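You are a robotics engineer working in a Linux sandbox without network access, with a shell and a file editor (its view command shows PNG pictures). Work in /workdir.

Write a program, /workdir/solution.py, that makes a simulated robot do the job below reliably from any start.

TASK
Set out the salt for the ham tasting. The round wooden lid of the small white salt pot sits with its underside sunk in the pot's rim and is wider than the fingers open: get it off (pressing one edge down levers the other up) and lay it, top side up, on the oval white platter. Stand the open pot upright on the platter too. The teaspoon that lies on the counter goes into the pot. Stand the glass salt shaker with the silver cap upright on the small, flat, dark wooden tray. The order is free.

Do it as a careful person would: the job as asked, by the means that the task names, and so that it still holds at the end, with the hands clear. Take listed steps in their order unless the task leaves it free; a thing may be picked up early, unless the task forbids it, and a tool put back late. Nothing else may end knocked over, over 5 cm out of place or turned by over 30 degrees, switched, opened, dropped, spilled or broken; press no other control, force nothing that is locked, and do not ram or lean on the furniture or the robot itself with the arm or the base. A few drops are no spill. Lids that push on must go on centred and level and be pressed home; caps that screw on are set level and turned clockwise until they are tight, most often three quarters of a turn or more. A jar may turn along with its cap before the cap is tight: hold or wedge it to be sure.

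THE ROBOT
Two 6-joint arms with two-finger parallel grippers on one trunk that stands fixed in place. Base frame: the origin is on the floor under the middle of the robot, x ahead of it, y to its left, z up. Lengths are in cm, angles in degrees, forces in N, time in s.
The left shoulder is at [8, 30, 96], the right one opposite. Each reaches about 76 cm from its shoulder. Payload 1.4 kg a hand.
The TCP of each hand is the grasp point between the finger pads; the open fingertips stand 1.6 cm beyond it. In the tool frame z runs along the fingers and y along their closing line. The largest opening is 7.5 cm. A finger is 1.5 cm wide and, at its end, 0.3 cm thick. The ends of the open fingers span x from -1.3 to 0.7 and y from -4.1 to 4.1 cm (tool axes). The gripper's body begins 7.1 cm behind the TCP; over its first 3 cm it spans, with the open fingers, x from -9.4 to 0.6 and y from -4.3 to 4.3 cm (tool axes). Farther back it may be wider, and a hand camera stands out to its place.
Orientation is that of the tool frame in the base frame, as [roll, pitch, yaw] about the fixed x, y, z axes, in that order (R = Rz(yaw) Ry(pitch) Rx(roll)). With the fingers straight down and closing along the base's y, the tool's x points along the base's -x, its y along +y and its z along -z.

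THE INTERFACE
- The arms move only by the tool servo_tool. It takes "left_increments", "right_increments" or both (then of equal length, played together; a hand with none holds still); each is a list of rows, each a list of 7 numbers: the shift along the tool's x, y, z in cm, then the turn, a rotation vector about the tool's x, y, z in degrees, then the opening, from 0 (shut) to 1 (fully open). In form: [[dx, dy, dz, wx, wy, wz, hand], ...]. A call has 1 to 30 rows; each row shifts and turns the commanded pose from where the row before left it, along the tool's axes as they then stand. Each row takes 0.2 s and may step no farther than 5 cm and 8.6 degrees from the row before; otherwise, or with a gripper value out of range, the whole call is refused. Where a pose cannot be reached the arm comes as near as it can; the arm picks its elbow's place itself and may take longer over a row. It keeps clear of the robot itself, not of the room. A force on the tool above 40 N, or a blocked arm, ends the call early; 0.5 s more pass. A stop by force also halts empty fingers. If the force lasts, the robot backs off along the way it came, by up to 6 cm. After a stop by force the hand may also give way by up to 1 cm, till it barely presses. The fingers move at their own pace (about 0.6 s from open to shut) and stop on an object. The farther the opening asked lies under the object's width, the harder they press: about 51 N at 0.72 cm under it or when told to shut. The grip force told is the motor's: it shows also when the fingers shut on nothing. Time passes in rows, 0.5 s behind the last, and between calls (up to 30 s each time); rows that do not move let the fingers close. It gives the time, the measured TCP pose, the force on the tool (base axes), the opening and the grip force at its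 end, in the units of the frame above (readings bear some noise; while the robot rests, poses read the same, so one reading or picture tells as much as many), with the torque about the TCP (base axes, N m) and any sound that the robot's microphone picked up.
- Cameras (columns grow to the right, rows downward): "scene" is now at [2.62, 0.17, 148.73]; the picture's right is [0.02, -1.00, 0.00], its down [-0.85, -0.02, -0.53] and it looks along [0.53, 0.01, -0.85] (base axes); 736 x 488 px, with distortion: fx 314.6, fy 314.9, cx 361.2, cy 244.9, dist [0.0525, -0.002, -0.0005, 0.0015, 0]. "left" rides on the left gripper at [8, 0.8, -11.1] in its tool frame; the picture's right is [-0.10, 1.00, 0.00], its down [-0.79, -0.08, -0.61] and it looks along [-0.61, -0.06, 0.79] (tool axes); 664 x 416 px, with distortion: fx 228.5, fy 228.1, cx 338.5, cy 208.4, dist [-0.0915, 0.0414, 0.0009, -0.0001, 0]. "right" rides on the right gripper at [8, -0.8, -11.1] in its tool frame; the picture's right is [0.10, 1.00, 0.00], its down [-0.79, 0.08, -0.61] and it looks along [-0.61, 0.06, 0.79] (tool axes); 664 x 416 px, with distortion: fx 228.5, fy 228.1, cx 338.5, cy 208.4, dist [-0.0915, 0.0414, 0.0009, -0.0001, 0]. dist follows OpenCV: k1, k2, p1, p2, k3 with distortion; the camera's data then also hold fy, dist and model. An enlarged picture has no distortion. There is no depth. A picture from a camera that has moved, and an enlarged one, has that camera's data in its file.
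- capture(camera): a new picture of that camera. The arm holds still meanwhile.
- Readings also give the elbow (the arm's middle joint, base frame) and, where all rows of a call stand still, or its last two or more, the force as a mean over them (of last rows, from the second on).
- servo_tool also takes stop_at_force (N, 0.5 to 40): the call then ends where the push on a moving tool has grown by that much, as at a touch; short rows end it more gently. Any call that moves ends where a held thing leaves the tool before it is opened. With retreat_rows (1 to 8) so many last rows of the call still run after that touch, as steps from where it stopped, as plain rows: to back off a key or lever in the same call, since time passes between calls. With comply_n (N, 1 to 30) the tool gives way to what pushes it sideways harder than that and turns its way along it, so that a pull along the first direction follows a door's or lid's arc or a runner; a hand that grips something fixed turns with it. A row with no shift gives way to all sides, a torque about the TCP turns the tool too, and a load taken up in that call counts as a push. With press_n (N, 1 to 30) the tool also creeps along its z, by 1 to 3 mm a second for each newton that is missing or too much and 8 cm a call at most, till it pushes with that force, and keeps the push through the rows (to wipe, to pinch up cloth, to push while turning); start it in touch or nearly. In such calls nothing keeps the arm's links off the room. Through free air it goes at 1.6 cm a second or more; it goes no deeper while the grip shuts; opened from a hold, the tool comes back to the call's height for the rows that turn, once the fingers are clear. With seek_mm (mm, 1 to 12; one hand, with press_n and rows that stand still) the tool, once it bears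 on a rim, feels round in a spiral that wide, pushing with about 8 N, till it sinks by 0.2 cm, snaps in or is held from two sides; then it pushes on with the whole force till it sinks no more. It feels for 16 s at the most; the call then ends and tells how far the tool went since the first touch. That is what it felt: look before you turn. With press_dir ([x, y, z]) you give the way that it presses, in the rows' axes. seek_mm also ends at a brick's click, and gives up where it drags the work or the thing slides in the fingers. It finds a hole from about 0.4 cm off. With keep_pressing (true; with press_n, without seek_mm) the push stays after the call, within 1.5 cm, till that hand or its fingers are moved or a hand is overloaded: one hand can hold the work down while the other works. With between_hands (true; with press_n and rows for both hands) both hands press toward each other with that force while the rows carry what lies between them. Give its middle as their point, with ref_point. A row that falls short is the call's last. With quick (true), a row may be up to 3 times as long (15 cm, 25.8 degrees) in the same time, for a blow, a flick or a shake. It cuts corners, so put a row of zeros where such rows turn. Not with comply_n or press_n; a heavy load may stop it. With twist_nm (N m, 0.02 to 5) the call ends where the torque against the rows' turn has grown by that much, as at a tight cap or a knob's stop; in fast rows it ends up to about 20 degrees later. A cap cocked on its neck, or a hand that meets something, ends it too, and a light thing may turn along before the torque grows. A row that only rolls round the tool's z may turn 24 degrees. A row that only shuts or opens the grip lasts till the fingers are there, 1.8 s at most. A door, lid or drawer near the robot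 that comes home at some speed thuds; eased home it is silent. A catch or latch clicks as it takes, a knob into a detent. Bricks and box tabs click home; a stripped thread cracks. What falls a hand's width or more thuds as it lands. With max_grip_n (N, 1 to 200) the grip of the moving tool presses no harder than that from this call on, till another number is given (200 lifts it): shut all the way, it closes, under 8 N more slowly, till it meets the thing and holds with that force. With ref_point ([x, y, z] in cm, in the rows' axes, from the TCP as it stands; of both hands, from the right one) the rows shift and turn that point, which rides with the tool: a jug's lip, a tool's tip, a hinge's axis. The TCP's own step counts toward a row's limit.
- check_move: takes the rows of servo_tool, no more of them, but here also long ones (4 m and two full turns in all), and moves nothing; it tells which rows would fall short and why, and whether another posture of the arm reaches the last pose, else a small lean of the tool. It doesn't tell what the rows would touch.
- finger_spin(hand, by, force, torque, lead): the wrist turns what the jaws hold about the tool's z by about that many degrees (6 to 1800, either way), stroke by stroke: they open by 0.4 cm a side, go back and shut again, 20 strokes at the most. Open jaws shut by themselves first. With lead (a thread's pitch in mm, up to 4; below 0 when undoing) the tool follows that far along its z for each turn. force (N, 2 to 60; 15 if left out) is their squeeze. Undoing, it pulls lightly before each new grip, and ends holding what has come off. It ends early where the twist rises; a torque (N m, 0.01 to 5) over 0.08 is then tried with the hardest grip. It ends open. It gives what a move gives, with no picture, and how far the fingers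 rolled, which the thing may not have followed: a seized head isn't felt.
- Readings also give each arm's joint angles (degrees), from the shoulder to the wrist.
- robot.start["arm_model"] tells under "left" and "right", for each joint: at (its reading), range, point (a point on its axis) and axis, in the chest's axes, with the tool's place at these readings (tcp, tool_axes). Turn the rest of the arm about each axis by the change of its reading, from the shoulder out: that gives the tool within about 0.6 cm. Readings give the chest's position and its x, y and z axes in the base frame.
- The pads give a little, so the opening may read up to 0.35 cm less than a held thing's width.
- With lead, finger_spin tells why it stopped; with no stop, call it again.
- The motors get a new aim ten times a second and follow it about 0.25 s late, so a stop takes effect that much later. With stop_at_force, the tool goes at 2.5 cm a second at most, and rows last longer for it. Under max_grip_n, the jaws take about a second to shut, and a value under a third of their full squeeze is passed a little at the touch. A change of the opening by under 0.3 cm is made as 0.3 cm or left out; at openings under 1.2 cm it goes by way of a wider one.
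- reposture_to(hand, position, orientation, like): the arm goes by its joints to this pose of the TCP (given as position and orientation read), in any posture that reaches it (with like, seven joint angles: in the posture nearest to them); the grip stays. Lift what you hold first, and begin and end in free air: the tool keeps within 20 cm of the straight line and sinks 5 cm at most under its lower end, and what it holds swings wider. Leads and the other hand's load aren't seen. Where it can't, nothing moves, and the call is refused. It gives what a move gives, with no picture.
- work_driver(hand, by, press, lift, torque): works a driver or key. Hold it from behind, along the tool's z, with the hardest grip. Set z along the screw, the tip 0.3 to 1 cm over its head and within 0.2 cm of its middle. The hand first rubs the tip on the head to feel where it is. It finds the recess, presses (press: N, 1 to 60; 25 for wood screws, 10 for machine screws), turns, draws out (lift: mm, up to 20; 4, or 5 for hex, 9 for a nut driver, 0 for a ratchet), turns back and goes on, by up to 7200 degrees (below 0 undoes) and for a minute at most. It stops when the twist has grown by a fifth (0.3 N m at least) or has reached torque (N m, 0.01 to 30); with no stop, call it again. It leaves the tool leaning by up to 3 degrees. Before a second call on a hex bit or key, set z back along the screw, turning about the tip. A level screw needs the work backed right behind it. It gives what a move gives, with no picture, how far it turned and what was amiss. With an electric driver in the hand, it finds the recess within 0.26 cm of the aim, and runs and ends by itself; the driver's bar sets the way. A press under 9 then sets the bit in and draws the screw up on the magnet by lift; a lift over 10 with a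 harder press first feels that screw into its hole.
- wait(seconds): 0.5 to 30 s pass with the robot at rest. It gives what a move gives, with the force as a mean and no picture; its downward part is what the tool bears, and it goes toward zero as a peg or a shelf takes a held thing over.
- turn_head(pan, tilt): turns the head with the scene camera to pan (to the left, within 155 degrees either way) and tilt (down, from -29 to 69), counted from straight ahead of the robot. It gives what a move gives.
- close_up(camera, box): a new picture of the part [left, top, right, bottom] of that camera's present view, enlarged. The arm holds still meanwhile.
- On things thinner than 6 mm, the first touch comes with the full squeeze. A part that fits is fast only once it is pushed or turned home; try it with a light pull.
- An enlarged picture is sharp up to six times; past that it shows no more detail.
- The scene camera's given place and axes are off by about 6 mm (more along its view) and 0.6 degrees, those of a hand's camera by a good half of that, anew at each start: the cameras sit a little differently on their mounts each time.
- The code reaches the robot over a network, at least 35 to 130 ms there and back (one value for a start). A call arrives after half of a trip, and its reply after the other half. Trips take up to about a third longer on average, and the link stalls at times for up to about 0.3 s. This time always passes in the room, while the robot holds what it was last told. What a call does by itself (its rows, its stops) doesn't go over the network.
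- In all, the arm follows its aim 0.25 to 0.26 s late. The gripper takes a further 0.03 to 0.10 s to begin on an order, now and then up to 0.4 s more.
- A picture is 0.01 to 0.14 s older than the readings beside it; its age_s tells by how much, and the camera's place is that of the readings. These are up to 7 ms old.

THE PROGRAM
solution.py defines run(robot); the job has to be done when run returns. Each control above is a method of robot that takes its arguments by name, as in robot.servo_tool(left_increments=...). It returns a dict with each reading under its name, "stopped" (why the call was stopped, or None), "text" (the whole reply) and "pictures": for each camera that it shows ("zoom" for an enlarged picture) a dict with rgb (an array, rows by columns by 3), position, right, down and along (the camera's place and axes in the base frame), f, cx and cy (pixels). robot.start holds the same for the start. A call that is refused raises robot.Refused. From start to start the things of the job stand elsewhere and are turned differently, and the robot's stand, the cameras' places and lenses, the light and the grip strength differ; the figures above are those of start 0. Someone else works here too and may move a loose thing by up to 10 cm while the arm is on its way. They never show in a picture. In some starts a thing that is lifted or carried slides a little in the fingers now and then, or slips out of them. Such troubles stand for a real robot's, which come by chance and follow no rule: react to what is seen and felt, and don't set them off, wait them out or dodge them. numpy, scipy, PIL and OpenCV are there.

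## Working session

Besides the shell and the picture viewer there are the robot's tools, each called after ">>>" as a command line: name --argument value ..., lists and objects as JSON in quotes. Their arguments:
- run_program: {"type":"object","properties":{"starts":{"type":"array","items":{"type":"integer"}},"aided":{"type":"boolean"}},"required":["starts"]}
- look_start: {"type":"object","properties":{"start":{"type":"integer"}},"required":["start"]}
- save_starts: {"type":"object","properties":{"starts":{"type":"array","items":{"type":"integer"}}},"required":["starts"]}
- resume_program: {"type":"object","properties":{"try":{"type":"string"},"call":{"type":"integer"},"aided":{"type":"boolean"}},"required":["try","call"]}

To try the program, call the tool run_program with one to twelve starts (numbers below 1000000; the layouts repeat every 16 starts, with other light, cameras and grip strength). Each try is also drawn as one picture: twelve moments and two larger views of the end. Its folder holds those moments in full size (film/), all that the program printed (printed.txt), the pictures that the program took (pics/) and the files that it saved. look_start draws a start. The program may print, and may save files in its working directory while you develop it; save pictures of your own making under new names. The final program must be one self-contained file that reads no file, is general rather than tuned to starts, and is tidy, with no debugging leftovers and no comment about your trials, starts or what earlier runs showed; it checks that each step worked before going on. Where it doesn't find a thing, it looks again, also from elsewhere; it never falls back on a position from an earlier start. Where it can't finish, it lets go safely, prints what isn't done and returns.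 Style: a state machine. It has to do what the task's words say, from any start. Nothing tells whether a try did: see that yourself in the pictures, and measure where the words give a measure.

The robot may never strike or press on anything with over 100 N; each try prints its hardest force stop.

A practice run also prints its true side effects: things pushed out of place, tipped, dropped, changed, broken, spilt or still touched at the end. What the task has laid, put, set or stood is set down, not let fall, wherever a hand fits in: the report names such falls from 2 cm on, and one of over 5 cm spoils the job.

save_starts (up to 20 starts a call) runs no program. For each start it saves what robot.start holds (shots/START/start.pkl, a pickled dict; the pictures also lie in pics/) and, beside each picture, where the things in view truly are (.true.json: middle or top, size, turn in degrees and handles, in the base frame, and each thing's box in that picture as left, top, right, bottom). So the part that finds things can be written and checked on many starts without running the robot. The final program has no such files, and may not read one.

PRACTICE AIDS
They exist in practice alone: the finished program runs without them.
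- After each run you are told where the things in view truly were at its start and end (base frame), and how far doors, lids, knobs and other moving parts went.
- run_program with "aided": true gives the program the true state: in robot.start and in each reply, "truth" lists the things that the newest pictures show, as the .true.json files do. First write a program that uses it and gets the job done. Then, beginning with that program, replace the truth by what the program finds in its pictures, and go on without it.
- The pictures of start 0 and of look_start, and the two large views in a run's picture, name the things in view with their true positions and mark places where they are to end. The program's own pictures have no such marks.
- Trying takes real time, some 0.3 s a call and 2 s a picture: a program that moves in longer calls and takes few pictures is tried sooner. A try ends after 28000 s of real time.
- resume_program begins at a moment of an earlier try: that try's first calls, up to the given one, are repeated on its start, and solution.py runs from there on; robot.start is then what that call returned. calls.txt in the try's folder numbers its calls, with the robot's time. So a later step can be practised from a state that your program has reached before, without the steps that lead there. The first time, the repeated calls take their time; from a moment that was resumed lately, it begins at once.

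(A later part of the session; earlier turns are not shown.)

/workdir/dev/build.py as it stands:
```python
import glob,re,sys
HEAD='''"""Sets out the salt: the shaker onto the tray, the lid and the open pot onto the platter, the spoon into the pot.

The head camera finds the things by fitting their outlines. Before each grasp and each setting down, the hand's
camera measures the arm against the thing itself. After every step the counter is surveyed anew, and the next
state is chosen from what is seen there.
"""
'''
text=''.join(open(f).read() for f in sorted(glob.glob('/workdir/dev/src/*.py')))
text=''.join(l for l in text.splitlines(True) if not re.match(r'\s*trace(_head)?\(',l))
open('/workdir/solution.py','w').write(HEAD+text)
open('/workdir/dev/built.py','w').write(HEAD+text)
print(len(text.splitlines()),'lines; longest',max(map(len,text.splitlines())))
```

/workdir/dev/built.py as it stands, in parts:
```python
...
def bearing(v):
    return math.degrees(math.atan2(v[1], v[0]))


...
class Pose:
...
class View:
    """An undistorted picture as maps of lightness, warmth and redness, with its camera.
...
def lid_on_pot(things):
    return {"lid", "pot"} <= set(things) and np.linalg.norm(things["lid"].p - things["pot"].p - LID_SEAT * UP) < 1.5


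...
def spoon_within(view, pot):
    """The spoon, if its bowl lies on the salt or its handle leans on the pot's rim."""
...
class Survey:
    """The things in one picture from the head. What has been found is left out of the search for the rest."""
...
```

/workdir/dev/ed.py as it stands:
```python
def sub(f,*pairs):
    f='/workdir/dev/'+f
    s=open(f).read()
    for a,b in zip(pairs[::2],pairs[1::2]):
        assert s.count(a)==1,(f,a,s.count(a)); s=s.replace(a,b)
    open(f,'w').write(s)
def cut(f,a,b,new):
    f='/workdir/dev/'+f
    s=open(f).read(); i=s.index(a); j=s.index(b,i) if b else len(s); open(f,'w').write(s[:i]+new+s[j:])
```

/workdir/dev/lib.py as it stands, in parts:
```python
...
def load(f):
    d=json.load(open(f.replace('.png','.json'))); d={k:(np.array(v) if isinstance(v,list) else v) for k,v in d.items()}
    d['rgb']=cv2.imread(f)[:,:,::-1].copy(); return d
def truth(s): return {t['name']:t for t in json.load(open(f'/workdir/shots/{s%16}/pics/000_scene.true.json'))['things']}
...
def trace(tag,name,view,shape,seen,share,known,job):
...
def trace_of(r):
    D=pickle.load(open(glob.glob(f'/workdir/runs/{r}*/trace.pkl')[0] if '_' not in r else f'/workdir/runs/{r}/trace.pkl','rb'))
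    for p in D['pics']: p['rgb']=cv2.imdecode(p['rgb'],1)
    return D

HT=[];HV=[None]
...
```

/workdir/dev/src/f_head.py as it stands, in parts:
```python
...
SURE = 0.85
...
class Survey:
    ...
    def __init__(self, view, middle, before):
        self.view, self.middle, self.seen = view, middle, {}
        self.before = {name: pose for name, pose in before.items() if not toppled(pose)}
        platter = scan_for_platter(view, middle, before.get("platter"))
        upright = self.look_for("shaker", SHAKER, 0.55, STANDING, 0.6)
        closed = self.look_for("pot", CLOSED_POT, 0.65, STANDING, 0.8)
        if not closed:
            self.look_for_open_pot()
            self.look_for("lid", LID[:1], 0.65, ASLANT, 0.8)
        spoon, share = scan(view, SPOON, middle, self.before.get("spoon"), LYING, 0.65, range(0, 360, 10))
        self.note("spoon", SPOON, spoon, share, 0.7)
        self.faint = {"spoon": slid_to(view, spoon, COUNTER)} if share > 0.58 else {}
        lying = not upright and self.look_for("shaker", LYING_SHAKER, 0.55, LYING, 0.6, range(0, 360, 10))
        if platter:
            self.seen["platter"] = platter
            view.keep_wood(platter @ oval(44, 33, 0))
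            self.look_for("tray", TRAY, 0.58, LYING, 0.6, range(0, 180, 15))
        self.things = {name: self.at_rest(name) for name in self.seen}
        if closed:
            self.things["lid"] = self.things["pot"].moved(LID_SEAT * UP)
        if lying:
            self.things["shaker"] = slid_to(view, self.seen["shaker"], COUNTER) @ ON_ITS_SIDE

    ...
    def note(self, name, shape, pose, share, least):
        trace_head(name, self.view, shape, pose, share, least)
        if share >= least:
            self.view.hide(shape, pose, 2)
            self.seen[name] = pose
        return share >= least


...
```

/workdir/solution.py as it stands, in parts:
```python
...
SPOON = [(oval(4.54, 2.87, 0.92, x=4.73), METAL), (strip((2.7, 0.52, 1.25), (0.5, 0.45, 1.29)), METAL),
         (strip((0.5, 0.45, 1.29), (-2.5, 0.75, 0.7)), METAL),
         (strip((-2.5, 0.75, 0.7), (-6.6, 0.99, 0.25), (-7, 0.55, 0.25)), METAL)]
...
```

View /workdir/dev/ends_045.png

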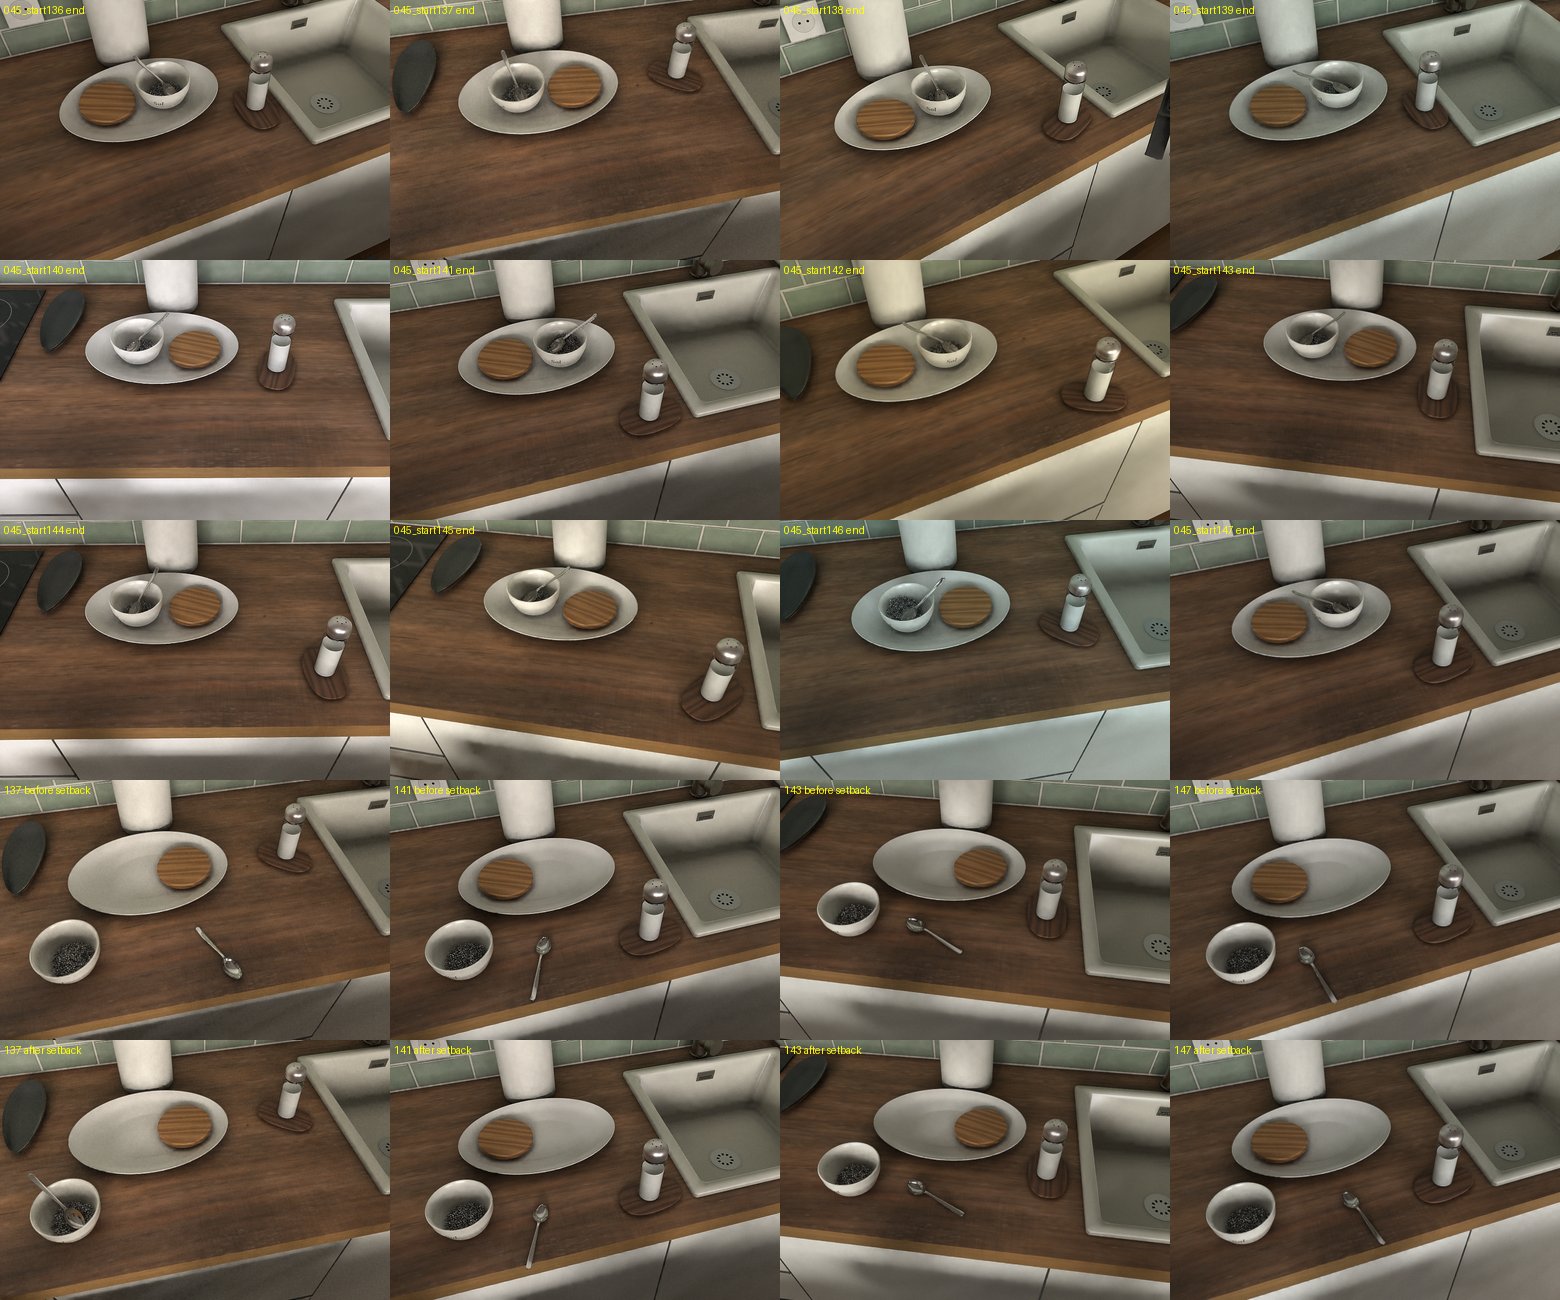

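```bash
cd /workdir/runs; ls 045_start137/pics | grep png | tr '\n' ' '; python - <<'E'
from PIL import Image, ImageDraw
import glob,os
z=sorted(glob.glob('045_start137/pics/*.png'))
zs=[i for i,f in enumerate(z) if 'zoom' in f]
fs=z[zs[2]:][:12]
W,H=330,215
M=Image.new('RGB',(4*W,3*H))
for i,f in enumerate(fs):
    im=Image.open(f).convert('RGB').resize((W,H),Image.LANCZOS)
    ImageDraw.Draw(im).text((4,4),os.path.basename(f),fill=(255,255,0)); M.paste(im,(i%4*W,i//4*H))
M.save('/tmp/a.png')
E
```

```text
000_left.png 000_right.png 000_scene.png 004_left.png 007_right.png 010_scene.png 012_scene.png 013_zoom.png 016_right.png 019_right.png 028_right.png 030_right.png 032_right.png 035_right.png 037_right.png 040_right.png 042_right.png 059_zoom.png 063_left.png 065_left.png 079_left.png 085_left.png 104_zoom.png 107_right.png 112_right.png 129_right.png 140_right.png 155_zoom.png 159_left.png 162_left.png 168_zoom.png 169_zoom.png 173_left.png 176_left.png 189_left.png 191_left.png 193_left.png 195_left.png 197_left.png 200_left.png 202_left.png 217_zoom.png 218_zoom.png 
```

View /tmp/a.png

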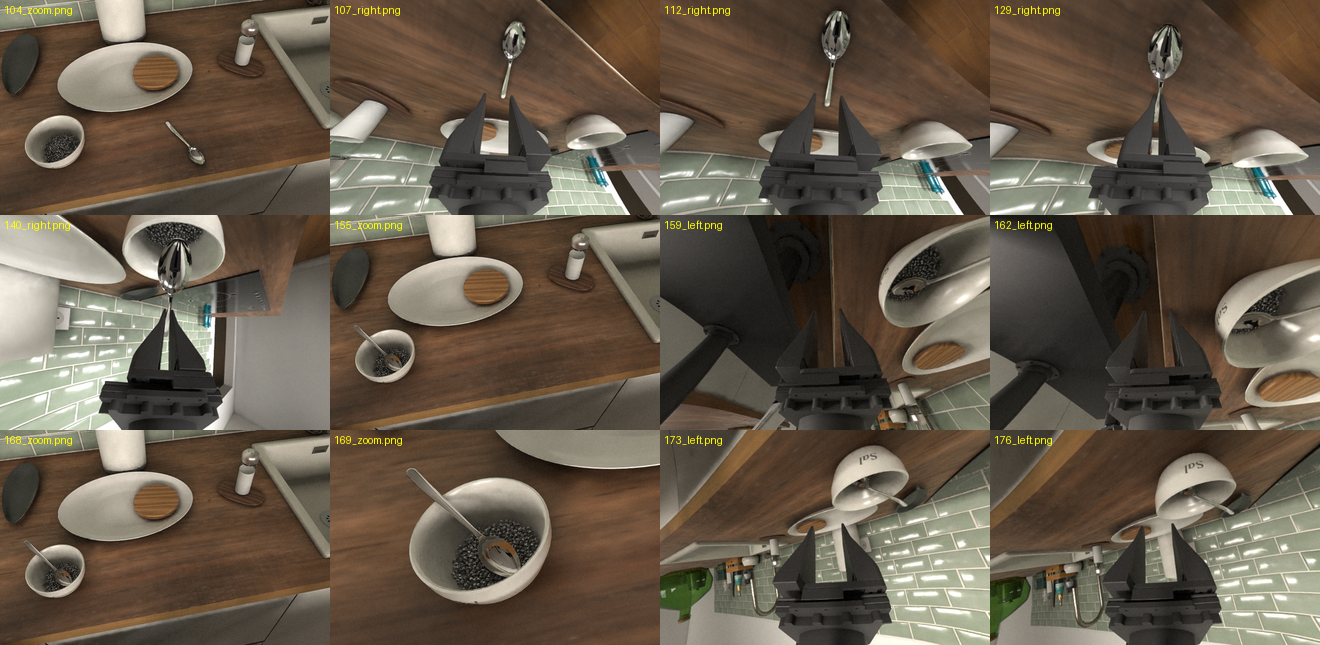

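```bash
cd /workdir/dev; cat > /tmp/fs.py <<'E'
import sys; sys.path.insert(0,'/workdir/dev')
from lib import *
def survey(f,before):
    HT.clear(); mid=np.array([59.5-12,-0.9-8,90]); S=Survey(View(load(f),85),mid,before)
    print(f[-28:],[(n,round(s,2),p.p.round(1).tolist(),round(bearing(p.R[:,0]))) for n,_,p,s,l in HT if n=='spoon']); return S.things
P='/workdir/runs/045_start137/pics/'
a=survey(P+'104_zoom.png',{}); b=survey(P+'155_zoom.png',a); c=survey(P+'168_zoom.png',b)
HT.clear(); r=spoon_within(View(load(P+'169_zoom.png'),85),c['pot']); print('in pot',[round(h[3],2) for h in HT],bool(r))
# how the look into the pot does on empty and filled pots of earlier practice runs
import os
res={True:[],False:[]}
for f in sorted(glob.glob('/workdir/runs/0{}*/trace.pkl'.format('2[89]'))+glob.glob('/workdir/runs/030*/trace.pkl')):
    D=trace_of(f.split('/')[-2])
    for r in D['recs']:
        if r['tag']!='survey' or 'teaspoon' not in r['T']: continue
        th={n:Pose(*v) for n,v in r['things'].items()}
        if 'pot' not in th or lid_on_pot(th) or D['pics'][r['pic']]['f']<1200: continue
        inside=r['T']['teaspoon']['centre'][2]>93
        res[inside].append(bool(spoon_within(View(D['pics'][r['pic']],85),th['pot'])))
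print('filled: found',sum(res[True]),'of',len(res[True]),'| empty: false',sum(res[False]),'of',len(res[False]))
E
timeout 550 python /tmp/fs.py
```

```text
5_start137/pics/104_zoom.png [('spoon', np.float64(0.98), [38.4, -12.4, 89.7], -157)]
5_start137/pics/155_zoom.png [('spoon', np.float64(0.62), [27.4, 10.0, 90.0], 91)]
5_start137/pics/168_zoom.png [('spoon', np.float64(0.63), [27.4, 10.9, 90.0], 91)]
in pot [np.float64(0.96)] True
filled: found 47 of 47 | empty: false 0 of 34
```

```bash
cd /workdir/dev; cat > /tmp/fs2.py <<'E'
import sys; sys.path.insert(0,'/workdir/dev')
import os; os.environ['OMP_NUM_THREADS']='1'
from lib import *
cv2.setNumThreads(1)
from multiprocessing import Pool
def one(d):
    s=int(d.split('start')[1]); T=truth(s); mid=np.array(T['serving platter']['centre'])*[1,1,0]+[-12,-8,90]
    z=sorted(glob.glob(d+'/pics/*_zoom.png')); out=[]; before={}; inside=False
    fs=[load(f) for f in z]
    for i,p in enumerate(fs):
        if p['f']>1200: continue
        HT.clear(); S=Survey(View(p,85),mid,before); before=S.things
        share=[x[3] for x in HT if x[0]=='spoon'][0]
        inside=inside or (i+1<len(fs) and fs[i+1]['f']>1200) or z[i].endswith('137/pics/155_zoom.png')
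        out.append((inside,round(float(share),2),s))
    return out
ds=sorted(glob.glob('/workdir/runs/04[05]_*'))
with Pool(min(8,os.cpu_count())) as P: R=sum(P.map(one,ds),[])
t=sorted((s,n) for i,s,n in R if not i); f=sorted((s,n) for i,s,n in R if i)
print('true',len(t),'lowest',t[:8]); print('false',len(f),'highest',f[-8:])
E
timeout 560 python /tmp/fs2.py
```

```text
true 80 lowest [(0.86, 141), (0.87, 132), (0.87, 143), (0.89, 131), (0.89, 133), (0.89, 133), (0.91, 125), (0.92, 133)]
false 49 highest [(0.56, 138), (0.57, 128), (0.58, 131), (0.58, 141), (0.59, 133), (0.61, 137), (0.62, 137), (0.63, 137)]
```

```bash
cd /workdir/dev; python - <<'E'
from ed import *
sub('src/f_head.py','self.note("spoon", SPOON, spoon, share, 0.7)','self.note("spoon", SPOON, spoon, share, SURE)')
E
python build.py; cp ../solution.py solution_046.py; diff solution_045.py solution_046.py
```

```text
1398 lines; longest 120
997c997
<         self.note("spoon", SPOON, spoon, share, 0.7)
---
>         self.note("spoon", SPOON, spoon, share, SURE)
```

>>> run_program --starts '[137,149,150,151,152,153,154,155,156,157,158,159]'

```text
start 137: the program ran to its end; ended at 287 s after 170 calls; force stops 0; side effects: none; picture: runs/046_start137/film.png
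truly, at the start (base frame, cm): salt bowl lid middle [40.0, 16.1, 96.4], turned -90.0 degrees; serving platter middle [59.5, -0.9, 91.4], turned -90.0 degrees; teaspoon middle [37.1, -11.3, 90.7], turned -157.0 degrees; salt bowl middle [40.0, 16.1, 93.0], turned -90.0 degrees; salt shaker middle [41.2, -20.1, 96.1], turned -15.0 degrees; mill tray middle [58.9, -33.0, 90.4], turned 52.0 degrees; hob four zone key middle [35.8, 53.8, 90.6], slid to -0.0 (shut 0.0, open 0.2); hob three zone key middle [35.8, 57.8, 90.6], slid to -0.0 (shut 0.0, open 0.2); salt shaker cap middle [41.2, -20.1, 102.6], turned -15.0 degrees; hob two zone key middle [35.8, 61.8, 90.6], slid to -0.0 (shut 0.0, open 0.2); hob one zone key middle [35.8, 65.8, 90.6], slid to -0.0 (shut 0.0, open 0.2); spoon rest middle [71.3, 28.5, 91.0], turned -90.0 degrees
truly, at the end (base frame, cm): salt bowl lid middle [59.2, -8.4, 91.7], turned -100.0 degrees; serving platter middle [59.4, -0.8, 91.4], turned -89.0 degrees; teaspoon middle [60.8, 4.5, 95.5], turned -164.0 degrees; salt bowl middle [58.2, 3.8, 93.6], turned -115.0 degrees; salt shaker middle [59.8, -33.3, 97.0], turned -33.0 degrees; mill tray middle [58.9, -33.0, 90.4], turned 52.0 degrees; hob four zone key middle [35.8, 53.8, 90.6], slid to -0.0 (shut 0.0, open 0.2); salt shaker cap middle [59.8, -33.3, 103.5], turned -33.0 degrees
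truly, parts that move: hob four zone key slides from 0 (shut) to 2 (open) mm: -0 at the start, -0 to -0 on the way, -0 at the end; hob three zone key slides from 0 (shut) to 2 (open) mm: -0 at the start, -0 to -0 on the way, -0 at the end; hob two zone key slides from 0 (shut) to 2 (open) mm: -0 at the start, -0 to -0 on the way, -0 at the end; hob one zone key slides from 0 (shut) to 2 (open) mm: -0 at the start, -0 to -0 on the way, -0 at the end; hob plus key slides from 0 (shut) to 2 (open) mm: -0 at the start, -0 to -0 on the way, -0 at the end; hob minus key slides from 0 (shut) to 2 (open) mm: -0 at the start, -0 to -0 on the way, -0 at the end; hob power key slides from 0 (shut) to 2 (open) mm: -0 at the start, -0 to -0 on the way, -0 at the end; linen top drawer slides from 0 (shut) to 410 (open) mm: 0 at the start, 0 to 0 on the way, 0 at the end
The salt is set out.

start 149: the program ran to its end; ended at 297 s after 181 calls; force stops 0; side effects: none; picture: runs/046_start149/film.png
truly, at the start (base frame, cm): salt bowl lid middle [46.9, 32.0, 96.4], turned -90.0 degrees; serving platter middle [66.4, 15.0, 91.4], turned -90.0 degrees; teaspoon middle [45.7, 18.5, 90.7], turned -135.0 degrees; salt bowl middle [46.9, 32.0, 93.0], turned -90.0 degrees; salt shaker middle [45.0, 3.3, 96.1], turned 64.0 degrees; mill tray middle [57.1, -14.3, 90.4], turned -18.0 degrees; hob four zone key middle [45.8, 73.8, 90.6], slid to -0.0 (shut 0.0, open 0.2); hob three zone key middle [45.8, 77.8, 90.6], slid to -0.0 (shut 0.0, open 0.2); hob two zone key middle [45.8, 81.8, 90.6], slid to -0.0 (shut 0.0, open 0.2); hob one zone key middle [45.8, 85.8, 90.6], slid to -0.0 (shut 0.0, open 0.2); hob plus key middle [45.8, 91.8, 90.6], slid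 to -0.0 (shut 0.0, open 0.2); salt shaker cap middle [45.0, 3.3, 102.6], turned 64.0 degrees; hob minus key middle [45.8, 95.8, 90.6], slid to -0.0 (shut 0.0, open 0.2); hob power key middle [45.8, 99.8, 90.6], slid to -0.0 (shut 0.0, open 0.2)
truly, at the end (base frame, cm): salt bowl lid middle [66.4, 7.1, 91.8], turned -119.0 degrees; serving platter middle [66.4, 15.0, 91.4], turned -90.0 degrees; teaspoon middle [66.9, 18.4, 95.4], turned 176.0 degrees; salt bowl middle [64.8, 19.1, 93.6], turned -98.0 degrees; salt shaker middle [57.5, -14.1, 97.0], turned 41.0 degrees; mill tray middle [57.1, -14.3, 90.4], turned -18.0 degrees; hob four zone key middle [45.8, 73.8, 90.6], slid to -0.0 (shut 0.0, open 0.2)
truly, parts that move: hob four zone key slides from 0 (shut) to 2 (open) mm: -0 at the start, -0 to -0 on the way, -0 at the end; hob three zone key slides from 0 (shut) to 2 (open) mm: -0 at the start, -0 to -0 on the way, -0 at the end; hob two zone key slides from 0 (shut) to 2 (open) mm: -0 at the start, -0 to -0 on the way, -0 at the end; hob one zone key slides from 0 (shut) to 2 (open) mm: -0 at the start, -0 to -0 on the way, -0 at the end; hob plus key slides from 0 (shut) to 2 (open) mm: -0 at the start, -0 to -0 on the way, -0 at the end; hob minus key slides from 0 (shut) to 2 (open) mm: -0 at the start, -0 to -0 on the way, -0 at the end; hob power key slides from 0 (shut) to 2 (open) mm: -0 at the start, -0 to -0 on the way, -0 at the end; linen top drawer slides from 0 (shut) to 410 (open) mm: 0 at the start, 0 to 0 on the way, 0 at the end
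The salt is set out.

start 150: the program ran to its end; ended at 292 s after 180 calls; force stops 0; side effects: none; picture: runs/046_start150/film.png
truly, at the start (base frame, cm): salt bowl lid middle [45.6, 12.0, 96.4], turned -90.0 degrees; serving platter middle [65.1, -5.0, 91.4], turned -90.0 degrees; teaspoon middle [46.8, -6.9, 90.7], turned -77.0 degrees; salt bowl middle [45.6, 12.0, 93.0], turned -90.0 degrees; salt shaker middle [42.4, -26.2, 96.1], turned 138.0 degrees; mill tray middle [57.9, -30.8, 90.4], turned 165.0 degrees; salt shaker cap middle [42.4, -26.2, 102.6], turned 138.0 degrees; hob four zone key middle [45.8, 53.8, 90.6], slid to -0.0 (shut 0.0, open 0.2); hob three zone key middle [45.8, 57.8, 90.6], slid to -0.0 (shut 0.0, open 0.2)
truly, at the end (base frame, cm): salt bowl lid middle [64.2, 2.4, 91.7], turned -76.0 degrees; serving platter middle [65.1, -5.0, 91.4], turned -90.0 degrees; teaspoon middle [66.8, -8.7, 95.4], turned -164.0 degrees; salt bowl middle [64.1, -9.9, 93.6], turned -122.0 degrees; salt shaker middle [58.4, -31.1, 97.0], turned 131.0 degrees; mill tray middle [57.9, -30.8, 90.4], turned 165.0 degrees; hob four zone key middle [45.8, 53.8, 90.6], slid to -0.0 (shut 0.0, open 0.2); hob three zone key middle [45.8, 57.8, 90.6], slid to -0.0 (shut 0.0, open 0.2); hob two zone key middle [45.8, 61.8, 90.6], slid to -0.0 (shut 0.0, open 0.2); hob one zone key middle [45.8, 65.8, 90.6], slid to -0.0 (shut 0.0, open 0.2); salt shaker cap middle [58.4, -31.0, 103.5], turned 131.0 degrees
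truly, parts that move: hob four zone key slides from 0 (shut) to 2 (open) mm: -0 at the start, -0 to -0 on the way, -0 at the end; hob three zone key slides from 0 (shut) to 2 (open) mm: -0 at the start, -0 to -0 on the way, -0 at the end; hob two zone key slides from 0 (shut) to 2 (open) mm: -0 at the start, -0 to -0 on the way, -0 at the end; hob one zone key slides from 0 (shut) to 2 (open) mm: -0 at the start, -0 to -0 on the way, -0 at the end; hob plus key slides from 0 (shut) to 2 (open) mm: -0 at the start, -0 to -0 on the way, -0 at the end; hob minus key slides from 0 (shut) to 2 (open) mm: -0 at the start, -0 to -0 on the way, -0 at the end; linen top drawer slides from 0 (shut) to 410 (open) mm: 0 at the start, 0 to 0 on the way, 0 at the end
The salt is set out.

start 151: the program ran to its end; ended at 285 s after 185 calls; force stops 0; side effects: none; picture: runs/046_start151/film.png
truly, at the start (base frame, cm): salt bowl lid middle [43.5, 22.0, 96.4], turned -90.0 degrees; serving platter middle [63.0, 5.0, 91.4], turned -90.0 degrees; teaspoon middle [43.3, 3.9, 90.7], turned -44.0 degrees; salt bowl middle [43.5, 22.0, 93.0], turned -90.0 degrees; salt shaker middle [45.8, -7.6, 96.1], turned 57.0 degrees; mill tray middle [65.2, -22.5, 90.4], turned -1.0 degrees; salt shaker cap middle [45.8, -7.6, 102.6], turned 57.0 degrees; hob four zone key middle [45.8, 63.8, 90.6], slid to -0.0 (shut 0.0, open 0.2)
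truly, at the end (base frame, cm): salt bowl lid middle [62.6, -2.6, 91.7], turned -120.0 degrees; serving platter middle [63.0, 5.1, 91.4], turned -89.0 degrees; teaspoon middle [64.7, 11.6, 95.6], turned -148.0 degrees; salt bowl middle [61.9, 10.4, 93.6], turned -116.0 degrees; salt shaker middle [65.8, -22.1, 97.0], turned 35.0 degrees; mill tray middle [65.2, -22.5, 90.4], turned -1.0 degrees; hob four zone key middle [45.8, 63.8, 90.6], slid to -0.0 (shut 0.0, open 0.2); hob three zone key middle [45.8, 67.8, 90.6], slid to -0.0 (shut 0.0, open 0.2)
truly, parts that move: hob four zone key slides from 0 (shut) to 2 (open) mm: -0 at the start, -0 to -0 on the way, -0 at the end; hob three zone key slides from 0 (shut) to 2 (open) mm: -0 at the start, -0 to -0 on the way, -0 at the end; hob two zone key slides from 0 (shut) to 2 (open) mm: -0 at the start, -0 to -0 on the way, -0 at the end; linen top drawer slides from 0 (shut) to 410 (open) mm: 0 at the start, 0 to 0 on the way, 0 at the end
The salt is set out.

start 152: the program ran to its end; ended at 296 s after 187 calls; force stops 0; side effects: none; picture: runs/046_start152/film.png
truly, at the start (base frame, cm): salt bowl lid middle [45.0, 1.6, 96.4], turned -90.0 degrees; serving platter middle [64.5, -15.4, 91.4], turned -90.0 degrees; teaspoon middle [43.0, -14.8, 90.7], turned -45.0 degrees; salt bowl middle [45.0, 1.6, 93.0], turned -90.0 degrees; salt shaker middle [37.7, -27.6, 96.1], turned 63.0 degrees; mill tray middle [53.0, -38.4, 90.4], turned 0.0 degrees; salt shaker cap middle [37.7, -27.6, 102.6], turned 63.0 degrees; hob four zone key middle [40.8, 53.8, 90.6], slid to -0.0 (shut 0.0, open 0.2); hob three zone key middle [40.8, 57.8, 90.6], slid to -0.0 (shut 0.0, open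 0.2); hob two zone key middle [40.8, 61.8, 90.6], slid to -0.0 (shut 0.0, open 0.2); hob top drawer middle [54.3, 67.0, 71.1], slid to 0.0 (shut 0.0, open 41.0)
truly, at the end (base frame, cm): salt bowl lid middle [63.8, -8.8, 91.6], turned -112.0 degrees; serving platter middle [64.5, -15.4, 91.4], turned -90.0 degrees; teaspoon middle [62.9, -18.2, 95.5], turned -79.0 degrees; salt bowl middle [63.0, -20.9, 93.6], turned -126.0 degrees; salt shaker middle [53.6, -38.5, 97.0], turned 48.0 degrees; mill tray middle [53.0, -38.4, 90.4], turned 0.0 degrees; hob four zone key middle [40.8, 53.8, 90.6], slid to -0.0 (shut 0.0, open 0.2); hob three zone key middle [40.8, 57.8, 90.6], slid to -0.0 (shut 0.0, open 0.2); hob two zone key middle [40.8, 61.8, 90.6], slid to -0.0 (shut 0.0, open 0.2); hob one zone key middle [40.8, 65.8, 90.6], slid to -0.0 (shut 0.0, open 0.2); salt shaker cap middle [53.6, -38.5, 103.5], turned 48.0 degrees; hob plus key middle [40.8, 71.8, 90.6], slid to -0.0 (shut 0.0, open 0.2); hob minus key middle [40.8, 75.8, 90.6], slid to -0.0 (shut 0.0, open 0.2)
truly, parts that move: hob four zone key slides from 0 (shut) to 2 (open) mm: -0 at the start, -0 to -0 on the way, -0 at the end; hob three zone key slides from 0 (shut) to 2 (open) mm: -0 at the start, -0 to -0 on the way, -0 at the end; hob two zone key slides from 0 (shut) to 2 (open) mm: -0 at the start, -0 to -0 on the way, -0 at the end; hob top drawer slides from 0 (shut) to 410 (open) mm: 0 at the start, 0 to 0 on the way, 0 at the end; hob one zone key slides from 0 (shut) to 2 (open) mm: -0 at the start, -0 to -0 on the way, -0 at the end; hob plus key slides from 0 (shut) to 2 (open) mm: -0 at the start, -0 to -0 on the way, -0 at the end; hob minus key slides from 0 (shut) to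 2 (open) mm: -0 at the start, -0 to -0 on the way, -0 at the end; hob power key slides from 0 (shut) to 2 (open) mm: -0 at the start, -0 to -0 on the way, -0 at the end
take_spoon: the spoon is not where it was seen
The salt is set out.

start 153: the program ran to its end; ended at 276 s after 168 calls; force stops 0; side effects: none; picture: runs/046_start153/film.png
truly, at the start (base frame, cm): salt bowl lid middle [40.0, 16.1, 96.4], turned -90.0 degrees; serving platter middle [59.5, -0.9, 91.4], turned -90.0 degrees; teaspoon middle [37.1, -11.3, 90.7], turned -157.0 degrees; salt bowl middle [40.0, 16.1, 93.0], turned -90.0 degrees; salt shaker middle [41.2, -20.1, 96.1], turned -15.0 degrees; mill tray middle [58.9, -33.0, 90.4], turned 52.0 degrees; hob four zone key middle [35.8, 53.8, 90.6], slid to -0.0 (shut 0.0, open 0.2); hob three zone key middle [35.8, 57.8, 90.6], slid to -0.0 (shut 0.0, open 0.2); salt shaker cap middle [41.2, -20.1, 102.6], turned -15.0 degrees; hob two zone key middle [35.8, 61.8, 90.6], slid to -0.0 (shut 0.0, open 0.2); hob one zone key middle [35.8, 65.8, 90.6], slid to -0.0 (shut 0.0, open 0.2); spoon rest middle [71.3, 28.5, 91.0], turned -90.0 degrees
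truly, at the end (base frame, cm): salt bowl lid middle [59.5, -8.1, 91.7], turned -119.0 degrees; serving platter middle [59.4, -0.8, 91.4], turned -89.0 degrees; teaspoon middle [61.1, 4.9, 95.5], turned -168.0 degrees; salt bowl middle [58.4, 4.4, 93.6], turned -119.0 degrees; salt shaker middle [59.2, -33.0, 97.0], turned -34.0 degrees; mill tray middle [58.9, -33.0, 90.4], turned 52.0 degrees; hob four zone key middle [35.8, 53.8, 90.6], slid to -0.0 (shut 0.0, open 0.2); hob three zone key middle [35.8, 57.8, 90.6], slid to -0.0 (shut 0.0, open 0.2); salt shaker cap middle [59.2, -33.0, 103.5], turned -34.0 degrees
truly, parts that move: hob four zone key slides from 0 (shut) to 2 (open) mm: -0 at the start, -0 to -0 on the way, -0 at the end; hob three zone key slides from 0 (shut) to 2 (open) mm: -0 at the start, -0 to -0 on the way, -0 at the end; hob two zone key slides from 0 (shut) to 2 (open) mm: -0 at the start, -0 to -0 on the way, -0 at the end; hob one zone key slides from 0 (shut) to 2 (open) mm: -0 at the start, -0 to -0 on the way, -0 at the end; hob plus key slides from 0 (shut) to 2 (open) mm: -0 at the start, -0 to -0 on the way, -0 at the end; hob minus key slides from 0 (shut) to 2 (open) mm: -0 at the start, -0 to -0 on the way, -0 at the end; hob power key slides from 0 (shut) to 2 (open) mm: -0 at the start, -0 to -0 on the way, -0 at the end; linen top drawer slides from 0 (shut) to 410 (open) mm: 0 at the start, 0 to 0 on the way, 0 at the end
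The salt is set out.

start 154: the program ran to its end; ended at 279 s after 190 calls; force stops 0; side effects: none; picture: runs/046_start154/film.png
truly, at the start (base frame, cm): salt bowl lid middle [50.0, -11.9, 96.4], turned -90.0 degrees; serving platter middle [69.5, -28.9, 91.4], turned -90.0 degrees; teaspoon middle [48.6, -33.5, 90.7], turned 160.0 degrees; salt bowl middle [50.0, -11.9, 93.0], turned -90.0 degrees; salt shaker middle [43.2, -43.1, 96.1], turned 95.0 degrees; mill tray middle [48.5, -55.2, 90.4], turned -71.0 degrees; hob four zone key middle [45.8, 33.8, 90.6], slid to -0.0 (shut 0.0, open 0.2); hob one zone key middle [45.8, 45.8, 90.6], slid to -0.0 (shut 0.0, open 0.2); hob plus key middle [45.8, 51.8, 90.6], slid to -0.0 (shut 0.0, open 0.2); hob minus key middle [45.8, 55.8, 90.6], slid to -0.0 (shut 0.0, open 0.2); hob top drawer middle [59.3, 47.0, 71.1], slid to 0.0 (shut 0.0, open 41.0); linen top drawer middle [56.9, -28.5, 58.0], slid to 0.0 (shut 0.0, open 41.0)
truly, at the end (base frame, cm): salt bowl lid middle [70.7, -21.6, 91.7], turned -108.0 degrees; serving platter middle [69.5, -28.9, 91.4], turned -90.0 degrees; teaspoon middle [70.8, -33.1, 95.5], turned -151.0 degrees; salt bowl middle [68.4, -34.2, 93.6], turned -83.0 degrees; salt shaker middle [49.1, -55.5, 97.0], turned 84.0 degrees; mill tray middle [48.5, -55.2, 90.4], turned -71.0 degrees; salt shaker cap middle [49.1, -55.5, 103.5], turned 84.0 degrees; hob one zone key middle [45.8, 45.8, 90.6], slid to -0.0 (shut 0.0, open 0.2); hob plus key middle [45.8, 51.8, 90.6], slid to -0.0 (shut 0.0, open 0.2); hob two zone key middle [45.8, 41.8, 90.6], slid to -0.0 (shut 0.0, open 0.2); hob minus key middle [45.8, 55.8, 90.6], slid to -0.0 (shut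 0.0, open 0.2); hob three zone key middle [45.8, 37.8, 90.6], slid to -0.0 (shut 0.0, open 0.2); hob power key middle [45.8, 59.8, 90.6], slid to -0.0 (shut 0.0, open 0.2); hob four zone key middle [45.8, 33.8, 90.6], slid to -0.0 (shut 0.0, open 0.2)
truly, parts that move: hob four zone key slides from 0 (shut) to 2 (open) mm: -0 at the start, -0 to -0 on the way, -0 at the end; hob one zone key slides from 0 (shut) to 2 (open) mm: -0 at the start, -0 to -0 on the way, -0 at the end; hob plus key slides from 0 (shut) to 2 (open) mm: -0 at the start, -0 to -0 on the way, -0 at the end; hob minus key slides from 0 (shut) to 2 (open) mm: -0 at the start, -0 to -0 on the way, -0 at the end; hob top drawer slides from 0 (shut) to 410 (open) mm: 0 at the start, 0 to 0 on the way, 0 at the end; linen top drawer slides from 0 (shut) to 410 (open) mm: 0 at the start, 0 to 0 on the way, 0 at the end; hob two zone key slides from 0 (shut) to 2 (open) mm: -0 at the start, -0 to -0 on the way, -0 at the end; hob three zone key slides from 0 (shut) to 2 (open) mm: -0 at the start, -0 to -0 on the way, -0 at the end
The salt is set out.

start 155: the program ran to its end; ended at 283 s after 180 calls; force stops 0; side effects: none; picture: runs/046_start155/film.png
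truly, at the start (base frame, cm): salt bowl lid middle [50.0, -0.5, 96.4], turned -90.0 degrees; serving platter middle [69.5, -17.5, 91.4], turned -90.0 degrees; teaspoon middle [43.3, -16.5, 90.7], turned 78.0 degrees; salt bowl middle [50.0, -0.5, 93.0], turned -90.0 degrees; salt shaker middle [47.0, -29.9, 96.1], turned -91.0 degrees; mill tray middle [58.0, -40.5, 90.4], turned 0.0 degrees; salt shaker cap middle [47.0, -29.9, 102.6], turned -91.0 degrees; hob four zone key middle [45.8, 53.8, 90.6], slid to -0.0 (shut 0.0, open 0.2); hob three zone key middle [45.8, 57.8, 90.6], slid to -0.0 (shut 0.0, open 0.2); linen top drawer middle [56.9, -8.5, 58.0], slid to 0.0 (shut 0.0, open 41.0)
truly, at the end (base frame, cm): salt bowl lid middle [71.0, -10.2, 91.8], turned -101.0 degrees; serving platter middle [69.5, -17.5, 91.4], turned -90.0 degrees; teaspoon middle [68.6, -19.7, 95.5], turned -87.0 degrees; salt bowl middle [68.4, -22.7, 93.6], turned -113.0 degrees; salt shaker middle [58.6, -40.6, 97.0], turned -102.0 degrees; mill tray middle [58.0, -40.5, 90.4], turned 0.0 degrees; hob four zone key middle [45.8, 53.8, 90.6], slid to -0.0 (shut 0.0, open 0.2); hob three zone key middle [45.8, 57.8, 90.6], slid to -0.0 (shut 0.0, open 0.2); hob two zone key middle [45.8, 61.8, 90.6], slid to -0.0 (shut 0.0, open 0.2); hob one zone key middle [45.8, 65.8, 90.6], slid to -0.0 (shut 0.0, open 0.2); salt shaker cap middle [58.6, -40.6, 103.5], turned -102.0 degrees; hob plus key middle [45.8, 71.8, 90.6], slid to -0.0 (shut 0.0, open 0.2)
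truly, parts that move: hob four zone key slides from 0 (shut) to 2 (open) mm: -0 at the start, -0 to -0 on the way, -0 at the end; hob three zone key slides from 0 (shut) to 2 (open) mm: -0 at the start, -0 to -0 on the way, -0 at the end; linen top drawer slides from 0 (shut) to 410 (open) mm: 0 at the start, 0 to 0 on the way, 0 at the end; hob two zone key slides from 0 (shut) to 2 (open) mm: -0 at the start, -0 to -0 on the way, -0 at the end; hob one zone key slides from 0 (shut) to 2 (open) mm: -0 at the start, -0 to -0 on the way, -0 at the end; hob plus key slides from 0 (shut) to 2 (open) mm: -0 at the start, -0 to -0 on the way, -0 at the end; tap lever turns from 0 (shut) to 60 (open) degrees: 0 at the start, 0 to 0 on the way, 0 at the end
The salt is set out.

start 156: the program ran to its end; ended at 322 s after 189 calls; force stops 0; side effects: none; picture: runs/046_start156/film.png
truly, at the start (base frame, cm): salt bowl lid middle [50.0, 28.2, 96.4], turned -90.0 degrees; serving platter middle [69.5, 11.2, 91.4], turned -90.0 degrees; teaspoon middle [45.8, 11.1, 90.7], turned 64.0 degrees; salt bowl middle [50.0, 28.2, 93.0], turned -90.0 degrees; salt shaker middle [43.6, -14.0, 96.1], turned -13.0 degrees; mill tray middle [63.5, -15.2, 90.4], turned -15.0 degrees; salt shaker cap middle [43.6, -14.0, 102.6], turned -13.0 degrees
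truly, at the end (base frame, cm): salt bowl lid middle [69.1, 3.9, 91.7], turned -108.0 degrees; serving platter middle [69.4, 11.3, 91.4], turned -89.0 degrees; teaspoon middle [69.5, 14.1, 95.4], turned 114.0 degrees; salt bowl middle [68.7, 16.7, 93.6], turned -78.0 degrees; salt shaker middle [63.7, -15.1, 97.0], turned -21.0 degrees; mill tray middle [63.5, -15.2, 90.4], turned -15.0 degrees; hob four zone key middle [45.8, 63.8, 90.6], slid to -0.0 (shut 0.0, open 0.2); hob three zone key middle [45.8, 67.8, 90.6], slid to -0.0 (shut 0.0, open 0.2); hob two zone key middle [45.8, 71.8, 90.6], slid to -0.0 (shut 0.0, open 0.2); hob one zone key middle [45.8, 75.8, 90.6], slid to -0.0 (shut 0.0, open 0.2)
truly, parts that move: hob four zone key slides from 0 (shut) to 2 (open) mm: -0 at the start, -0 to -0 on the way, -0 at the end; hob three zone key slides from 0 (shut) to 2 (open) mm: -0 at the start, -0 to -0 on the way, -0 at the end; hob two zone key slides from 0 (shut) to 2 (open) mm: -0 at the start, -0 to -0 on the way, -0 at the end; hob one zone key slides from 0 (shut) to 2 (open) mm: -0 at the start, -0 to -0 on the way, -0 at the end; linen top drawer slides from 0 (shut) to 410 (open) mm: 0 at the start, 0 to 0 on the way, 0 at the end
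take_spoon: the spoon is not where it was seen
The salt is set out.

start 157: the program ran to its end; ended at 305 s after 189 calls; force stops 0; side effects: none; picture: runs/046_start157/film.png
truly, at the start (base frame, cm): salt bowl lid middle [50.0, 9.9, 96.4], turned -90.0 degrees; serving platter middle [69.5, -7.1, 91.4], turned -90.0 degrees; teaspoon middle [45.4, -2.8, 90.7], turned -21.0 degrees; salt bowl middle [50.0, 9.9, 93.0], turned -90.0 degrees; salt shaker middle [43.1, -12.7, 96.1], turned -23.0 degrees; mill tray middle [46.8, -25.9, 90.4], turned 98.0 degrees; salt shaker cap middle [43.1, -12.7, 102.6], turned -23.0 degrees
truly, at the end (base frame, cm): salt bowl lid middle [70.6, 0.7, 91.8], turned -111.0 degrees; serving platter middle [69.5, -7.1, 91.4], turned -90.0 degrees; teaspoon middle [67.7, -14.7, 95.3], turned 77.0 degrees; salt bowl middle [67.5, -11.9, 93.6], turned -92.0 degrees; salt shaker middle [47.1, -25.4, 97.0], turned -42.0 degrees; mill tray middle [46.8, -25.9, 90.4], turned 98.0 degrees; salt shaker cap middle [47.1, -25.4, 103.5], turned -42.0 degrees
truly, parts that move: hob four zone key slides from 0 (shut) to 2 (open) mm: -0 at the start, -0 to -0 on the way, -0 at the end; hob three zone key slides from 0 (shut) to 2 (open) mm: -0 at the start, -0 to -0 on the way, -0 at the end; hob two zone key slides from 0 (shut) to 2 (open) mm: -0 at the start, -0 to -0 on the way, -0 at the end; hob one zone key slides from 0 (shut) to 2 (open) mm: -0 at the start, -0 to -0 on the way, -0 at the end; linen top drawer slides from 0 (shut) to 410 (open) mm: 0 at the start, 0 to 0 on the way, 0 at the end
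The salt is set out.

start 158: the program ran to its end; ended at 427 s after 250 calls; force stops 0; side effects: none; picture: runs/046_start158/film.png
truly, at the start (base frame, cm): salt bowl lid middle [50.0, -1.0, 96.4], turned -90.0 degrees; serving platter middle [69.5, -18.0, 91.4], turned -90.0 degrees; teaspoon middle [47.5, -18.0, 90.7], turned 78.0 degrees; salt bowl middle [50.0, -1.0, 93.0], turned -90.0 degrees; salt shaker middle [42.9, -31.4, 96.1], turned 7.0 degrees; mill tray middle [45.3, -47.4, 90.4], turned 61.0 degrees; hob four zone key middle [45.8, 33.8, 90.6], slid to -0.0 (shut 0.0, open 0.2); hob two zone key middle [45.8, 41.8, 90.6], slid to -0.0 (shut 0.0, open 0.2); hob one zone key middle [45.8, 45.8, 90.6], slid to -0.0 (shut 0.0, open 0.2); hob plus key middle [45.8, 51.8, 90.6], slid to -0.0 (shut 0.0, open 0.2); hob minus key middle [45.8, 55.8, 90.6], slid to -0.0 (shut 0.0, open 0.2); hob top drawer middle [59.3, 47.0, 71.1], slid to 0.0 (shut 0.0, open 41.0); linen top drawer middle [56.9, -28.5, 58.0], slid to 0.0 (shut 0.0, open 41.0)
truly, at the end (base frame, cm): salt bowl lid middle [70.5, -10.6, 91.7], turned -104.0 degrees; serving platter middle [69.5, -18.0, 91.4], turned -90.0 degrees; teaspoon middle [71.3, -24.4, 95.6], turned -165.0 degrees; salt bowl middle [68.3, -24.1, 93.6], turned -98.0 degrees; salt shaker middle [45.6, -47.3, 97.0], turned -14.0 degrees; mill tray middle [45.3, -47.4, 90.4], turned 61.0 degrees; salt shaker cap middle [45.6, -47.3, 103.5], turned -14.0 degrees; hob one zone key middle [45.8, 45.8, 90.6], slid to -0.0 (shut 0.0, open 0.2); hob plus key middle [45.8, 51.8, 90.6], slid to -0.0 (shut 0.0, open 0.2); hob two zone key middle [45.8, 41.8, 90.6], slid to -0.0 (shut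 0.0, open 0.2); hob minus key middle [45.8, 55.8, 90.6], slid to -0.0 (shut 0.0, open 0.2); hob three zone key middle [45.8, 37.8, 90.6], slid to -0.0 (shut 0.0, open 0.2); hob power key middle [45.8, 59.8, 90.6], slid to -0.0 (shut 0.0, open 0.2); hob four zone key middle [45.8, 33.8, 90.6], slid to -0.0 (shut 0.0, open 0.2)
truly, parts that move: hob four zone key slides from 0 (shut) to 2 (open) mm: -0 at the start, -0 to -0 on the way, -0 at the end; hob two zone key slides from 0 (shut) to 2 (open) mm: -0 at the start, -0 to -0 on the way, -0 at the end; hob one zone key slides from 0 (shut) to 2 (open) mm: -0 at the start, -0 to -0 on the way, -0 at the end; hob plus key slides from 0 (shut) to 2 (open) mm: -0 at the start, -0 to -0 on the way, -0 at the end; hob minus key slides from 0 (shut) to 2 (open) mm: -0 at the start, -0 to -0 on the way, -0 at the end; hob top drawer slides from 0 (shut) to 410 (open) mm: 0 at the start, 0 to 0 on the way, 0 at the end; linen top drawer slides from 0 (shut) to 410 (open) mm: 0 at the start, 0 to 0 on the way, 0 at the end; hob three zone key slides from 0 (shut) to 2 (open) mm: -0 at the start, -0 to -0 on the way, -0 at the end
The salt is set out.

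start 159: the program ran to its end; ended at 305 s after 190 calls; force stops 0; side effects: none; picture: runs/046_start159/film.png
truly, at the start (base frame, cm): salt bowl lid middle [50.0, 32.7, 96.4], turned -90.0 degrees; serving platter middle [69.5, 15.7, 91.4], turned -90.0 degrees; teaspoon middle [48.9, 15.5, 90.7], turned 64.0 degrees; salt bowl middle [50.0, 32.7, 93.0], turned -90.0 degrees; salt shaker middle [47.1, -1.6, 96.1], turned 76.0 degrees; mill tray middle [58.0, -7.3, 90.4], turned 0.0 degrees; hob four zone key middle [45.8, 83.8, 90.6], slid to -0.0 (shut 0.0, open 0.2); hob three zone key middle [45.8, 87.8, 90.6], slid to -0.0 (shut 0.0, open 0.2); salt shaker cap middle [47.1, -1.6, 102.6], turned 76.0 degrees; hob two zone key middle [45.8, 91.8, 90.6], slid to -0.0 (shut 0.0, open 0.2); hob one zone key middle [45.8, 95.8, 90.6], slid to -0.0 (shut 0.0, open 0.2); sink cupboard door middle [41.3, -39.0, 46.4], turned to 0.0 degrees (shut 0.0, open 100.0)
truly, at the end (base frame, cm): salt bowl lid middle [68.7, 8.5, 91.7], turned -112.0 degrees; serving platter middle [69.5, 15.7, 91.4], turned -89.0 degrees; teaspoon middle [69.4, 18.9, 95.5], turned 108.0 degrees; salt bowl middle [68.3, 21.5, 93.6], turned -81.0 degrees; salt shaker middle [58.1, -7.1, 97.0], turned 66.0 degrees; mill tray middle [58.0, -7.3, 90.4], turned 0.0 degrees
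truly, parts that move: hob four zone key slides from 0 (shut) to 2 (open) mm: -0 at the start, -0 to -0 on the way, -0 at the end; hob three zone key slides from 0 (shut) to 2 (open) mm: -0 at the start, -0 to -0 on the way, -0 at the end; hob two zone key slides from 0 (shut) to 2 (open) mm: -0 at the start, -0 to -0 on the way, -0 at the end; hob one zone key slides from 0 (shut) to 2 (open) mm: -0 at the start, -0 to -0 on the way, -0 at the end; sink cupboard door turns from 0 (shut) to 100 (open) degrees: 0 at the start, 0 to 0 on the way, 0 at the end; linen top drawer slides from 0 (shut) to 410 (open) mm: 0 at the start, 0 to 0 on the way, 0 at the end
take_spoon: the spoon is not where it was seen
The salt is set out.
```

```bash
cd /workdir/runs; python - <<'E'
from PIL import Image, ImageDraw
import glob,os
ds=sorted(glob.glob('046_start*'))
W,H=300,200
fs=[(sorted(glob.glob(d+'/pics/*_zoom.png'))[-2],d[-3:]+' end') for d in ds]
for s in (152,156,159):
    z=sorted(glob.glob(f'046_start{s}/pics/*_zoom.png')); fs+=[(z[2],f'{s} before'),(z[3],f'{s} after')]
fs+=[(f,'158 '+os.path.basename(f)) for f in sorted(glob.glob('046_start158/pics/*_zoom.png'))]
M=Image.new('RGB',(6*W,-(-len(fs)//6)*H))
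for i,(f,l) in enumerate(fs):
    im=Image.open(f).convert('RGB').resize((W,H),Image.LANCZOS)
    ImageDraw.Draw(im).text((4,4),l,fill=(255,255,0)); M.paste(im,(i%6*W,i//6*H))
M.save('/workdir/dev/ends_046.png')
E
ls 046_start158/pics | grep png | sed 's/.png//' | tr '\n' ' '
```

```text
000_left 000_right 000_scene 004_left 008_right 010_scene 012_scene 013_zoom 016_right 019_right 028_right 030_right 032_right 035_right 037_right 056_zoom 059_right 062_right 077_right 082_right 099_zoom 102_right 105_right 125_right 136_right 146_zoom 147_zoom 158_right 172_zoom 173_zoom 176_scene 177_zoom 178_zoom 181_scene 182_zoom 183_zoom 187_right 190_right 202_right 204_right 206_right 208_right 210_right 212_right 216_right 218_right 220_right 236_scene 237_zoom 239_right 245_right 266_right 274_right 285_zoom 286_zoom 
```

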